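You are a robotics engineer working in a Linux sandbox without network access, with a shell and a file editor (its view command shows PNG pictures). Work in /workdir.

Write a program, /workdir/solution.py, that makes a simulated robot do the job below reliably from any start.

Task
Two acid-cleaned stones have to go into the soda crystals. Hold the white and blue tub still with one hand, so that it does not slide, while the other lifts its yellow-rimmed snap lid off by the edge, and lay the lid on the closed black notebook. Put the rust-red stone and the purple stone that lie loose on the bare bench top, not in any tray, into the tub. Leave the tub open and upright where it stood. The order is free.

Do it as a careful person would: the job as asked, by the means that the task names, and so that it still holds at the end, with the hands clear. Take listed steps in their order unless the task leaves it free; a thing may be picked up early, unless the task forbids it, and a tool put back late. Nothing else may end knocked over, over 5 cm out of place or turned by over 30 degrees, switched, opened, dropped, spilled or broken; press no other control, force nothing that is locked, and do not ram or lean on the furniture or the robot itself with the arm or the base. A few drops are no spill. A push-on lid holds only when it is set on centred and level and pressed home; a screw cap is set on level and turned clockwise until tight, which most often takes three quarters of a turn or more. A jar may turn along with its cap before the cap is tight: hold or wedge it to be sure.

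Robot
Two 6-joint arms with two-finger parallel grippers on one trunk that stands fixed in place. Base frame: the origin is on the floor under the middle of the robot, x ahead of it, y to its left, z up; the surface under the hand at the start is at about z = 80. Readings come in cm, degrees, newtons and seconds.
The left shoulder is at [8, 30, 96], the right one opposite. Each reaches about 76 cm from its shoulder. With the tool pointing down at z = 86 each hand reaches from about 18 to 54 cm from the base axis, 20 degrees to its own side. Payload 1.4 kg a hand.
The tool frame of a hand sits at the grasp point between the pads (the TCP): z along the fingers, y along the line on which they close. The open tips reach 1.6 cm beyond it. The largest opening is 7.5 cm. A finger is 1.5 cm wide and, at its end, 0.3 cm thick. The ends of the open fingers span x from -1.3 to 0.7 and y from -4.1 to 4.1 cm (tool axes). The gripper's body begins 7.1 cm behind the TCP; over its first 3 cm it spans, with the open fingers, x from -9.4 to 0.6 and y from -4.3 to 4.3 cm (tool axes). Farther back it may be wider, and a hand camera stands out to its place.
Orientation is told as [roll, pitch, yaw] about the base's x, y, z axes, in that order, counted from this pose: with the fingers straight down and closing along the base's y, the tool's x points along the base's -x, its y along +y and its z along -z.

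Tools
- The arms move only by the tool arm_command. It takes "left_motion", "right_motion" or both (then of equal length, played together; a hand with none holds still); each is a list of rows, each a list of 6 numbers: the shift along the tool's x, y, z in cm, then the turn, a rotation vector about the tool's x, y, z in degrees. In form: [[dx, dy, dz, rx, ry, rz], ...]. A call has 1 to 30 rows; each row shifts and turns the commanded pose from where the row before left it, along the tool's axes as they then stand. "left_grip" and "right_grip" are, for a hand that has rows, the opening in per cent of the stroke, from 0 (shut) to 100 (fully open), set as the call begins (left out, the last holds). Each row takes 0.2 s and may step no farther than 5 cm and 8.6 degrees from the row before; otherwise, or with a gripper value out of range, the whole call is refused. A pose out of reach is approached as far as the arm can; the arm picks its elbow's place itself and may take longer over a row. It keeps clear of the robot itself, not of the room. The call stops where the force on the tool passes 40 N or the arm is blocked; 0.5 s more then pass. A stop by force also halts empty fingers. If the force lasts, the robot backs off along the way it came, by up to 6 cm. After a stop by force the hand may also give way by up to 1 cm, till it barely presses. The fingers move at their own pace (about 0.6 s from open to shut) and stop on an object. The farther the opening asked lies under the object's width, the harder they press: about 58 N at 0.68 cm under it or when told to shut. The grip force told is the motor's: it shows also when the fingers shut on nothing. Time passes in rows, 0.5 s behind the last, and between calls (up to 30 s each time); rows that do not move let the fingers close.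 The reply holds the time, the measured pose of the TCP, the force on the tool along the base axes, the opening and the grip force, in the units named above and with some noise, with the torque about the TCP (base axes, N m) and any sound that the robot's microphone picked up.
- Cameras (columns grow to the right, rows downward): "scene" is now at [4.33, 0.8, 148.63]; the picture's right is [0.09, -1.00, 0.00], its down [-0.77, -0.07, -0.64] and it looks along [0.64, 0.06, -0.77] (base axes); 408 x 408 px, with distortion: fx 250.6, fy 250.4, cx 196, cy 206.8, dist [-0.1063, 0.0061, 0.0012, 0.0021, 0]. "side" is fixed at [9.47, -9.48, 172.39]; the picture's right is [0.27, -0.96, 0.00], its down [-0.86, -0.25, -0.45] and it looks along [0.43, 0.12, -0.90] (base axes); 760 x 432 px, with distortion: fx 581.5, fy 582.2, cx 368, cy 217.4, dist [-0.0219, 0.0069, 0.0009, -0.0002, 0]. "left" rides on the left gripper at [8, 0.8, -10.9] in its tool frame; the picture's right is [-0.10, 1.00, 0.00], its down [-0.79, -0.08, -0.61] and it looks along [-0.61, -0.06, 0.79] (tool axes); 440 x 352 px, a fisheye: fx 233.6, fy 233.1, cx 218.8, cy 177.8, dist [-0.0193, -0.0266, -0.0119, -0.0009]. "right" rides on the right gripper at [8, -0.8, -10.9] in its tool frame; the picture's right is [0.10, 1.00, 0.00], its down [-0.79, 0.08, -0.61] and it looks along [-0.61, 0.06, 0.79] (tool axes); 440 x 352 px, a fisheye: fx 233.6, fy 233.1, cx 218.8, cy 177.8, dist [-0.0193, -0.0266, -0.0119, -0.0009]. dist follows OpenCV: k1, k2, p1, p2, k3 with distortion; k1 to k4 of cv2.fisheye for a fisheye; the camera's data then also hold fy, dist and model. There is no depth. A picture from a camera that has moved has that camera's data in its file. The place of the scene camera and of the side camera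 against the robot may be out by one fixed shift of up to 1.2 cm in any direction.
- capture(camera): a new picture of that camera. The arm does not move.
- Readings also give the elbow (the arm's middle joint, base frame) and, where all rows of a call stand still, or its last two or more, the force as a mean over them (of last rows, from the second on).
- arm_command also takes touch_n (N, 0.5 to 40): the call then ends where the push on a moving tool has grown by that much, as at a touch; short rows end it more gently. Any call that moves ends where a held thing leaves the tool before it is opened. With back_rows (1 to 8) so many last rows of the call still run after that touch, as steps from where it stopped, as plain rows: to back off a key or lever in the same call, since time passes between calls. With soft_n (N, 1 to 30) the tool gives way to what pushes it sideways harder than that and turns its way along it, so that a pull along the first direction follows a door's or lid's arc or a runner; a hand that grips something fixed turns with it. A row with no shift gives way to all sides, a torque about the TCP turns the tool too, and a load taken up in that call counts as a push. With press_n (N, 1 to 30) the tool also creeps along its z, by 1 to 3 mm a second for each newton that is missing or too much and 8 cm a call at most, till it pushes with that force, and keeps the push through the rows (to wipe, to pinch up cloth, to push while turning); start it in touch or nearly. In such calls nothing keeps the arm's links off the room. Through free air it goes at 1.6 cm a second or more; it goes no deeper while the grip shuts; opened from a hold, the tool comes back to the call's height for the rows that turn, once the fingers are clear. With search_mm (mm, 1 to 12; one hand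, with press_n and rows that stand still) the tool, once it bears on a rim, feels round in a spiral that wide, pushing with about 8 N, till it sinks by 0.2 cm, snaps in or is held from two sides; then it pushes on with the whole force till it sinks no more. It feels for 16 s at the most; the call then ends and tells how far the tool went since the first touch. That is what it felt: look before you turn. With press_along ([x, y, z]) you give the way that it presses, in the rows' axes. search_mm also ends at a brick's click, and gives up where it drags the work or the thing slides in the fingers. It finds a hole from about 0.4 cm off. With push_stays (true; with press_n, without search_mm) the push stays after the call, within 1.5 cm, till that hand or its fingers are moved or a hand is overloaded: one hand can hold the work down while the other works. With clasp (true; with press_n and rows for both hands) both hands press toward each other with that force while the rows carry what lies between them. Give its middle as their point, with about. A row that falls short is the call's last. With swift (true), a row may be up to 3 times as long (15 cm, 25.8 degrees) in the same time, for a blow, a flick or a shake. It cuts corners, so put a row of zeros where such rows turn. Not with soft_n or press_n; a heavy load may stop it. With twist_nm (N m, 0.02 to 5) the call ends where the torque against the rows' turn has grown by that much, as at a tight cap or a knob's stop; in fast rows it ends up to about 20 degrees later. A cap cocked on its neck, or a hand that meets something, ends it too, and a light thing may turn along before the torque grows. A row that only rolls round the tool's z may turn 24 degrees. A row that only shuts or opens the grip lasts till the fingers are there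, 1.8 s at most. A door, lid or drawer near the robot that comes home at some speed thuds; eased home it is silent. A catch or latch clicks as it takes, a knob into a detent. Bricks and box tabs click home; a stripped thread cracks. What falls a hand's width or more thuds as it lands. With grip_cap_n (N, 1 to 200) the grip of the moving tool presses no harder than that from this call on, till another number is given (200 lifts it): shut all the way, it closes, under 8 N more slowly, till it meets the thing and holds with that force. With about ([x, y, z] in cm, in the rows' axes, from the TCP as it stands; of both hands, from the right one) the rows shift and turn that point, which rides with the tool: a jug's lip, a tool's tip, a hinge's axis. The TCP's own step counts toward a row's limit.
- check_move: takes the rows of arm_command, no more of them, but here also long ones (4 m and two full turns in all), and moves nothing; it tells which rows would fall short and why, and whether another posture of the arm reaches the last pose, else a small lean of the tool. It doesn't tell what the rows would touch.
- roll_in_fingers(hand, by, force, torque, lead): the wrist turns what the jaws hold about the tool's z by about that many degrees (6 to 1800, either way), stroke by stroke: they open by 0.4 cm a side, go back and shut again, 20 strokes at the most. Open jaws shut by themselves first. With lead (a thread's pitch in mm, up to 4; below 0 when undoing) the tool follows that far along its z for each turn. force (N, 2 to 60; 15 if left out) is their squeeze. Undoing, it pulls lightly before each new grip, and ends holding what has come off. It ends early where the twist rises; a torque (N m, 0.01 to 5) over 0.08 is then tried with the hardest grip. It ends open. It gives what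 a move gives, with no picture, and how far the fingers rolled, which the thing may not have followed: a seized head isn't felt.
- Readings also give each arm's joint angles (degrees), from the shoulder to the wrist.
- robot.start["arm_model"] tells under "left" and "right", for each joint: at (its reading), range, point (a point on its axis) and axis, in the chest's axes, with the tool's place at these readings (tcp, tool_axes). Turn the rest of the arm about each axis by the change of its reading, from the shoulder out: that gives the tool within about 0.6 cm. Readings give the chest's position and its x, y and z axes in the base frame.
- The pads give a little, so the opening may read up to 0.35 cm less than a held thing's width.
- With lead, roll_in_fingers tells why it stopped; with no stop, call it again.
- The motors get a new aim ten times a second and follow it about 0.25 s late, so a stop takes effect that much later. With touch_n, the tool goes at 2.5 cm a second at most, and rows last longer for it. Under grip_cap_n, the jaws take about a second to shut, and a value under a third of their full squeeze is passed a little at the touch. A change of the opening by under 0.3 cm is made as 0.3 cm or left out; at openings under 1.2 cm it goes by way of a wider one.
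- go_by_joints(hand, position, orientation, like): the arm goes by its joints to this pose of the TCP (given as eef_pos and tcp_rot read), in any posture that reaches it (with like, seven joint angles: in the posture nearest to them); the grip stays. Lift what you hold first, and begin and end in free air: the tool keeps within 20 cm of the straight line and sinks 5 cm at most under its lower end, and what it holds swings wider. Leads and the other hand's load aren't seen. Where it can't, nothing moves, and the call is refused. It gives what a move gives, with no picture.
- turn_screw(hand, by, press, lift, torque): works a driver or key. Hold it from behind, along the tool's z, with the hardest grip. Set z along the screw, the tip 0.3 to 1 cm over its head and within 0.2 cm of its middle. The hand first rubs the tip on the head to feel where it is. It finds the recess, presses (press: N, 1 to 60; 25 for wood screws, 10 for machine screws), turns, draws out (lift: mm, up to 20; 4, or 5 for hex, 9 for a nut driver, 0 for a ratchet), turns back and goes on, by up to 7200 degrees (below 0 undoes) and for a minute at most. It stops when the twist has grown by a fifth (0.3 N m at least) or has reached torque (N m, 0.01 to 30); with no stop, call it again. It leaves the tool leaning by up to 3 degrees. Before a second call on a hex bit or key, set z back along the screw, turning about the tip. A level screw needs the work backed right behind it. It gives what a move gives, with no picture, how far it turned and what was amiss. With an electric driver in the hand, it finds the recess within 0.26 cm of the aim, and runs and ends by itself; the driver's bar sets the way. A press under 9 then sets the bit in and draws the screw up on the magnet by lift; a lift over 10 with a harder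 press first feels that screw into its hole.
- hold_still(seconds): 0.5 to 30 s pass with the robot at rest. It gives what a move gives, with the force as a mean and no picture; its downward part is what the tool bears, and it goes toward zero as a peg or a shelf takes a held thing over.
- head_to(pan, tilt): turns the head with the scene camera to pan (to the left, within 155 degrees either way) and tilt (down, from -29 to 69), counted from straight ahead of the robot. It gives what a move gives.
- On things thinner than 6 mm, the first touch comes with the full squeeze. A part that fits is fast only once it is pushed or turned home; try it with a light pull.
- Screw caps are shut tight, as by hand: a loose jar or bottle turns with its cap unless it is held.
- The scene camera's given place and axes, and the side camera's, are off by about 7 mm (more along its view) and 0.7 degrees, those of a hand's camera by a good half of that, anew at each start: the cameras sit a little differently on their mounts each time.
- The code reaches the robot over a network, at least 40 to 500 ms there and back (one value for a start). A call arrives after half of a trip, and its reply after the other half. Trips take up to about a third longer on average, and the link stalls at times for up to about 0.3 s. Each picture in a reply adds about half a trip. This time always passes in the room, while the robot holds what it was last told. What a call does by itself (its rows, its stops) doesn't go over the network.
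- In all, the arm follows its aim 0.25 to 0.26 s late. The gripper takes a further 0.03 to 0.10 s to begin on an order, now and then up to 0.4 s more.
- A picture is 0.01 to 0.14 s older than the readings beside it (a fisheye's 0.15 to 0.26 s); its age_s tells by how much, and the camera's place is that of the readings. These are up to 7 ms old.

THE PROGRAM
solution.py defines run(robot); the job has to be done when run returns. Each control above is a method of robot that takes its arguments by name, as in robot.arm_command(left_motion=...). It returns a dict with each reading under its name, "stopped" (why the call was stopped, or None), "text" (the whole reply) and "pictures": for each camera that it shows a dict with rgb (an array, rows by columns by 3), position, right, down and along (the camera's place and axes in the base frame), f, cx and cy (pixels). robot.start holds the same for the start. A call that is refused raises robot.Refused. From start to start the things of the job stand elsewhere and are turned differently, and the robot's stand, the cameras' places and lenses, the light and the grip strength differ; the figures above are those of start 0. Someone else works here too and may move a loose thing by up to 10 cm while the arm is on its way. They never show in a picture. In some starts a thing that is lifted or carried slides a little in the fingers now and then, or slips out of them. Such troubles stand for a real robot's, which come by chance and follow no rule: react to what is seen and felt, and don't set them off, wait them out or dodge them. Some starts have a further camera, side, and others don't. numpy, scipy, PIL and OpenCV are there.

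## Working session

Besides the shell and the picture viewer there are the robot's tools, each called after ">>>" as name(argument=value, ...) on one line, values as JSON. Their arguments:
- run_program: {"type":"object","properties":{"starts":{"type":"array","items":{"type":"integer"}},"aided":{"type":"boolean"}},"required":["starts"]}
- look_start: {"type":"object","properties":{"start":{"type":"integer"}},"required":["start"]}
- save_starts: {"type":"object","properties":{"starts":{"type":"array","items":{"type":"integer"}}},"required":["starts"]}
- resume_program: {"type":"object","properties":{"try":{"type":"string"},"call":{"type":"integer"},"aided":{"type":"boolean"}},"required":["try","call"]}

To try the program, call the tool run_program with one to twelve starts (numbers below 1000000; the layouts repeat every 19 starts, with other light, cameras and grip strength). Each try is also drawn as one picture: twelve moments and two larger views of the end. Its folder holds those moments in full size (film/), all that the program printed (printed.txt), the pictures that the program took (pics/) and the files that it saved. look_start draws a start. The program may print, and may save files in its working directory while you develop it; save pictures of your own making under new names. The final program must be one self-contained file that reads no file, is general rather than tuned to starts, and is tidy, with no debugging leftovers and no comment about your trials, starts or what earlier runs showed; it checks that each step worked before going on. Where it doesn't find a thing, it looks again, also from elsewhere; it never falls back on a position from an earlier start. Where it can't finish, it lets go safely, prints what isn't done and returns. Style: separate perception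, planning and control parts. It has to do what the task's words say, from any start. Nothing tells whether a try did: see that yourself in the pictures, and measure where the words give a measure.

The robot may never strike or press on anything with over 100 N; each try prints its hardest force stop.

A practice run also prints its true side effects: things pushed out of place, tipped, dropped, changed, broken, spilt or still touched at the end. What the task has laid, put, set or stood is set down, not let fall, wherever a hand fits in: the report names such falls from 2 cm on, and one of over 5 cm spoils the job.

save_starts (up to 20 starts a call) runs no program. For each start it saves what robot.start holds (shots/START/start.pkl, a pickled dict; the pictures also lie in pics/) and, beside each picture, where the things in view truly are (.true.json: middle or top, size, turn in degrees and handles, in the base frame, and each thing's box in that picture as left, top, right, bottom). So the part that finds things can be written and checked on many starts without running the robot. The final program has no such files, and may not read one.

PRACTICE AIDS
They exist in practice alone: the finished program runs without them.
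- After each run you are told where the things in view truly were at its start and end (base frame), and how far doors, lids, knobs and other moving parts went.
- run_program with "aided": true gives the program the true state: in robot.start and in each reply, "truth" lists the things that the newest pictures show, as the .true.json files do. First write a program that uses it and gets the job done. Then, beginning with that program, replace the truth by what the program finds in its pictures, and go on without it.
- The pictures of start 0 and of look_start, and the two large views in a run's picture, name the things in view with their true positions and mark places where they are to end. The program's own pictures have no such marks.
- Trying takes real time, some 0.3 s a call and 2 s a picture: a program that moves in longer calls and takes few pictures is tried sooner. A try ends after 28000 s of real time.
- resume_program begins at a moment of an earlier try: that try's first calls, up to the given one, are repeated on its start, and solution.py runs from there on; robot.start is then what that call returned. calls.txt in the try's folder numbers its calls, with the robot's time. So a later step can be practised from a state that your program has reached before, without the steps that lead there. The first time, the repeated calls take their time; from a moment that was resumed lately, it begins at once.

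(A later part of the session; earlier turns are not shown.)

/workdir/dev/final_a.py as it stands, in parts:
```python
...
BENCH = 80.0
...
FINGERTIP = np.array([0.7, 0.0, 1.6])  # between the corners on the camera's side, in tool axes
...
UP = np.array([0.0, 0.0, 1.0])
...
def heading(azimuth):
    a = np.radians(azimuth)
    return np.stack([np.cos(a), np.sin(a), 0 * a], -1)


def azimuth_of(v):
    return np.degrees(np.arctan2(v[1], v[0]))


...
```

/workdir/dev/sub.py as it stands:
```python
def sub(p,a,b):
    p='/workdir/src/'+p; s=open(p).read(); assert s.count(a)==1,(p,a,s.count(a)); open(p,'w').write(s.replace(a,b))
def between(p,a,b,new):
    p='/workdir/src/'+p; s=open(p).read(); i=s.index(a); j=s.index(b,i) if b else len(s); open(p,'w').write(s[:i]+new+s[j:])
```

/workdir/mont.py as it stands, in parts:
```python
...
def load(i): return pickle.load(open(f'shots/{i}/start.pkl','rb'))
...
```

```bash
cd /workdir && for d in runs/061_*; do echo "== $d"; grep -E "\] (pick|touch|held|HELD|TROUBLE|regrasp|pinch_|push|loose)" $d/dbg.txt | sed -E 's/\|.*//; s/^\[[0-9]+\] //; s/(touch [0-9.]+).*/\1/; s/(pick [a-z-]+) stone ([a-z]+).*/\n\1 \2/; s/(regrasp [^ ]+).*/\1/' | tr '\n' ';' | sed 's/;;/\n/g' | cut -c1-220; echo; done
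```

```text
== runs/061_start139
;pick rust-red left;regrasp az-29/dip46;touch 81.71;held 3.22 3.22 ;HELD [0.85 0.17 0.27] 
pick purple right;regrasp az15/dip46;touch 79.58;held 3.50 3.50 ;touch 80.16
pick purple left;regrasp az-28/dip68;touch 80.64;held 4.09 4.06 ;HELD [-0.18 -0.12 0.68] ;

== runs/061_start206
TROUBLE the left arm stopped in row 22 (left hand): the held thing left the tool; the commanded pose is now the measured one ;loose lid [51.1 22.14 81.95] [-0.02 0.02 1. ] False tub [42.94 -1.25 80.67] 0.95 ;push [49.06 
pick rust-red right;regrasp az33/dip68;touch 80.69;held 3.30 3.30 ;HELD [-0.34 0.07 0.92] 
pick purple right;regrasp az26/dip41;touch 81.84;held 0.00 0.00 ;TROUBLE the right hand has lost the purple stone 
pick purple right;regrasp az57/dip46;touch 81.92;held 0.00 0.00 ;TROUBLE the right hand has lost the purple stone 
pick purple right;regrasp az26/dip52;touch 81.54;held 3.39 3.39 ;HELD [-0.13 -0.02 0.71] ;

== runs/061_start209
;pick purple left;regrasp az-35/dip60;touch 79.62;held 3.53 3.53 ;HELD [0.14 0.06 0.48] 
pick rust-red left;regrasp az31/dip68;touch 79.94;held 3.19 3.19 ;HELD [-0.57 0.06 0.89] ;

== runs/061_start234
;pick rust-red left;regrasp az-29/dip46;touch 81.76;held 0.00 0.00 ;TROUBLE the left hand has lost the rust-red stone 
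pick rust-red left;regrasp az-60/dip52;touch 81.64;held 0.00 0.00 ;TROUBLE the left hand has lost the rust-red stone 
pick rust-red left;regrasp az2/dip52;touch 81.53;held 3.21 3.18 ;HELD [0.69 0.12 0.49] 
pick purple right;regrasp az15/dip46;touch 79.65;held 3.24 3.24 ;touch 80.48
pick purple left;regrasp az-29/dip68;touch 80.66;held 3.96 3.96 ;HELD [ 0.43 -0.08 0.54] ;
```

```bash
cd /workdir && cp dev/final_a.py solution.py && python3 - <<'E'
from PIL import Image, ImageDraw
import pickle,numpy as np,sys,re
sys.path.insert(0,'/workdir')
from solution import *
np.set_printoptions(precision=2,suppress=True)
W=Image.new('RGB',(330*4,264*2)); k=0
for s,name,sel in ((234,'jasper',(0,1,2)),(139,'jasper',(0,)),(206,'fluorite',(1,2,3))):
    d=f'/workdir/runs/061_start{s}/'
    ats=[(int(m[1]),m[2]) for m in re.finditer(r'\[(\d+)\] at stone (\[[^]]*\])',open(d+'dbg.txt').read())]
    for j in sel:
        i,e=ats[j]; c,c2=(pickle.load(open(d+f'cap{n:03d}.pkl','rb')) for n in (i,i+1))
        side=c['cam']; r=c['r']; R=Rotation.from_euler('xyz',r[side+'_tcp_rot'],degrees=True).as_matrix()@np.diag([-1.,1,-1])
        P=[np.array(next((t['centre'] for t in x['truth'] if t['name']=='field-found '+name),[np.nan]*3)) for x in (c,c2)]
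        h=heading(azimuth_of(R[:,2]))
        print(s,j,'settle err',e,'moved ahead %.1f side %.1f up %.1f'%((P[1]-P[0])@h,(P[1]-P[0])@np.cross(UP,h),(P[1]-P[0])[2]),'tip-stone ahead %.1f'%((np.array(r[side+'_eef_pos'])+R@FINGERTIP-P[0])@h),np.round(r[side+'_ft_force']))
        im=Image.fromarray(np.asarray(c['pic']['rgb'])).crop((110,60,330,236)).resize((330,264),Image.LANCZOS); ImageDraw.Draw(im).text((4,4),f'{s}/{j}')
        W.paste(im,(k%4*330,k//4*264)); k+=1
W.save('/workdir/v/a.png')
E
```

```text
234 0 settle err [0.01 0.06 0.02] moved ahead -2.1 side -0.0 up 0.0 tip-stone ahead 1.3 [ 6. -3. -1.]
234 1 settle err [ 0.04 0.02 -0.02] moved ahead -1.8 side 0.1 up 0.0 tip-stone ahead 1.5 [-8.  2. -1.]
234 2 settle err [-0.01 -0. 0.09] moved ahead -0.9 side 0.6 up 2.3 tip-stone ahead 0.1 [ 9. -5.  1.]
139 0 settle err [-0.1 -0.08 0. ] moved ahead -0.9 side -0.2 up 2.1 tip-stone ahead 1.1 [ 1. -2. -0.]
206 1 settle err [-0.28 0.15 -0.04] moved ahead -2.7 side 0.5 up 0.0 tip-stone ahead 1.2 [-6. -2.  2.]
206 2 settle err [-0.03 -0.1 -0.01] moved ahead -1.4 side 0.4 up 0.0 tip-stone ahead 1.4 [-1.  0. -1.]
206 3 settle err [-0.06 0.17 0.01] moved ahead -0.4 side -0.0 up 2.3 tip-stone ahead 0.8 [ 1.  1. -1.]
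```

View /workdir/v/a.png

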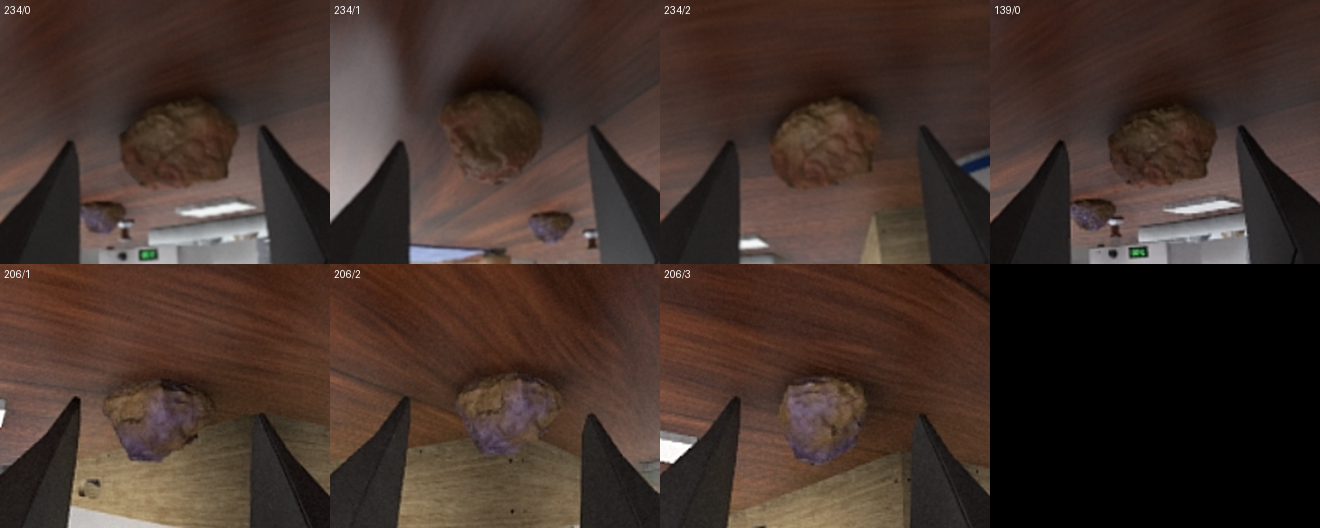

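```bash
cd /workdir && md5sum solution.py dev/final_a.py && grep -n -A12 "def place_after_touch" src/g_plan.py && grep -n -A12 "def place_after_touch" dev/final_a.py && cat dev/build.sh && wc -l solution.py
```

```text
c44455ce38a057cc264aae16dbdf2e67  solution.py
c44455ce38a057cc264aae16dbdf2e67  dev/final_a.py
212:def place_after_touch(eye, stone, bench):
213-    """Where a stone that was seen from eye lies, now that the fingers have met the bench at this height.
214-
215-    Fingers that meet it late or very early are tipped, and then the ray alone places the stone short."""
216-    place = at_height(eye, stone, bench + STONE_HEIGHT / 2)
217-    return place + np.interp(bench - BENCH, (-1.0, 0.7, 2.5), (1.08, -0.45, 0.8)) * heading(azimuth_of(place - eye))
218-
219-
220-def lookout(place, R, height, back):
221-    """Above a place and short of it by back, or by as much as keeps it well inside the hand camera's picture.
222-
223-    The higher the hand, the flatter it has to be held."""
224-    azimuth, dip = azimuth_of(R[:, 2]), np.degrees(np.arcsin(-R[2, 2]))
1037:def place_after_touch(eye, stone, bench):
1038-    """Where a stone that was seen from eye lies, now that the fingers have met the bench at this height.
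1039-
1040-    Fingers that meet it late are tipped up, and then the camera has placed the stone short."""
1041-    place = at_height(eye, stone, bench + STONE_HEIGHT / 2)
1042-    return place + 0.9 * np.clip(BENCH + 0.2 - bench, -0.5, 1.2) * heading(azimuth_of(place - eye))
1043-
1044-
1045-def lookout(place, R, height, back):
1046-    """Above a place and short of it by back, or by as much as keeps it well inside the hand camera's picture.
1047-
1048-    The higher the hand, the flatter it has to be held."""
1049-    azimuth, dip = azimuth_of(R[:, 2]), np.degrees(np.arcsin(-R[2, 2]))
#!/bin/bash
# build.sh [extra file]: dev build with logging;  build.sh final: the program alone
cd /workdir
if [ "$1" = final ]; then cat src/[a-z]_*.py | grep -v '^ *#D ' > solution.py
else cat src/[a-z]_*.py dev/dbg.py $1 | sed 's/^\( *\)#D /\1/' > solution.py; fi
python3 -m py_compile solution.py
1776 solution.py
```

```bash
cd /workdir && python3 - <<'E'
exec(open('/workdir/dev/sub.py').read())
import re
p='/workdir/src/g_plan.py'
s=open(p).read()
s=s.replace("Fingers that meet it late or very early are tipped, and then the ray alone places the stone short.","Fingers that meet it late are tipped up, and then the camera has placed the stone short.")
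s=s.replace("np.interp(bench - BENCH, (-1.0, 0.7, 2.5), (1.08, -0.45, 0.8))","0.9 * np.clip(BENCH + 0.2 - bench, -0.5, 1.2)")
open(p,'w').write(s)
E
dev/build.sh final; md5sum solution.py dev/final_a.py; sed -n 1,140p solution.py
```

```text
c44455ce38a057cc264aae16dbdf2e67  solution.py
c44455ce38a057cc264aae16dbdf2e67  dev/final_a.py
"""Open the soda tub with two hands, lay its lid on the notebook and put the two loose stones in.

Lengths are in cm, angles in degrees and forces in N unless a name says otherwise.
"""
from collections import namedtuple
from functools import cache
from itertools import product

import cv2
import numpy as np
from scipy import ndimage
from scipy.optimize import least_squares
from scipy.spatial.transform import Rotation

# ======================================================================================
# The things of the job, and geometry
# ======================================================================================

BENCH = 80.0
TUB_HEIGHT, TUB_FOOT_R, TUB_RIM_R = 10.7, 5.0, 5.53
STRIPE_HEIGHT = 9.5
LID_R, LID_BOTTOM, LID_TOP, LID_THICK = 5.84, 10.23, 11.08, 0.85
NOTEBOOK_HALF, NOTEBOOK_TOP = (10.5, 7.75), 1.3
STONE_HEIGHT, STONE_R = 2.8, 2.05
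STONES = ("rust-red stone", "purple stone")
FULL_OPENING, RELEASE_GAP, HIGHEST_RELEASE = 7.5, 1.0, 8.2
HELD_STONE = np.array([-0.1, 0.0, 0.7])  # its middle, in tool axes
FINGERTIP = np.array([0.7, 0.0, 1.6])  # between the corners on the camera's side, in tool axes
HAND_CAMERA = np.array([8.0, 0.0, -10.9])  # in tool axes
CLAMP_FORCES = (21, 25, 29, 32)
THUMB_SLANT = 30  # between the prying fingers and the tub's radius
LID_AHEAD = 7.0  # from the TCP to the middle of the held lid
UP = np.array([0.0, 0.0, 1.0])

Pose = namedtuple("Pose", "p R")


class Trouble(Exception):
    """A step did not work out."""


class Stuck(Exception):
    """Trying again would be of no use."""


def unit(v):
    return np.asarray(v, float) / np.linalg.norm(v)


def turn(vector):
    """Rotation matrix of a rotation vector in radians."""
    return cv2.Rodrigues(np.asarray(vector, float))[0]


def turn_vector(matrix):
    return Rotation.from_matrix(matrix).as_rotvec()


def at_height(eye, point, height):
    """Where the ray from eye through point meets a level plane."""
    return eye + (point - eye) * (height - eye[2]) / (point[2] - eye[2])


def heading(azimuth):
    a = np.radians(azimuth)
    return np.stack([np.cos(a), np.sin(a), 0 * a], -1)


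def azimuth_of(v):
    return np.degrees(np.arctan2(v[1], v[0]))


def flat_distance(a, b):
    return np.linalg.norm((np.asarray(a)[..., :2] - np.asarray(b)[..., :2]), axis=-1)


def aim(azimuth, dip, roll=0.0):
    """Tool axes with the fingers pointing along azimuth, dip below level; roll 0 has the camera below."""
    ahead, c, s = heading(azimuth), np.cos(np.radians(dip)), np.sin(np.radians(dip))
    z, x = ahead * c - UP * s, -ahead * s - UP * c
    return np.c_[x, np.cross(z, x), z] @ turn([0, 0, np.radians(roll)])


def upright(place, yaw=0.0):
    return Pose(np.array([place[0], place[1], BENCH]), turn(UP * np.radians(yaw)))


def levelled(pose):
    """The frame with the same origin and z axis, but not turned about it."""
    return Pose(pose.p, turn(np.cross(UP, pose.R[:, 2])))


def moved(pose, shift):
    return Pose(pose.p + shift, pose.R)


def within(frame, pose):
    """A pose given in the base frame, as seen from frame."""
    return Pose((pose.p - frame.p) @ frame.R, frame.R.T @ pose.R)


def placed(frame, pose):
    """A pose given in frame, as seen from the base."""
    return Pose(frame.p + frame.R @ pose.p, frame.R @ pose.R)


def lean_between(frame, other):
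    return np.degrees(np.linalg.norm(frame.R[:, 2] - other.R[:, 2]))


def wall_radius(height):
    return TUB_FOOT_R + (TUB_RIM_R - TUB_FOOT_R) * height / TUB_HEIGHT


# ======================================================================================
# Perception
# ======================================================================================

class View:
    """A picture with the place and lens of its camera."""

    def __init__(self, picture, shift=0.0):
        self.rgb = np.asarray(picture["rgb"]).astype(np.float32)
        self.p = np.array(picture["position"], float) + shift
        self.R = Rotation.from_matrix(np.c_[picture["right"], picture["down"], picture["along"]]).as_matrix()
        self.focal = np.array([picture["f"], picture.get("fy", picture["f"])])
        self.centre = np.array([picture["cx"], picture["cy"]])
        self.dist = np.r_[picture.get("dist", []), np.zeros(5)]
        self.fisheye = picture.get("model") == "fisheye"

    def project(self, points):
        """Pixels of base-frame points; what lies outside the lens's field lands outside the picture."""
        local, k = (np.asarray(points, float) - self.p) @ self.R, self.dist
        x, y, z = local[..., 0], local[..., 1], local[..., 2]
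        radius = np.hypot(x, y) + 1e-9
        angle = np.arctan2(radius, z)
        if self.fisheye:
            a2 = angle ** 2
            gain = angle * (1 + a2 * (k[0] + a2 * (k[1] + a2 * (k[2] + a2 * k[3])))) / radius
            u, v = x * gain, y * gain
```

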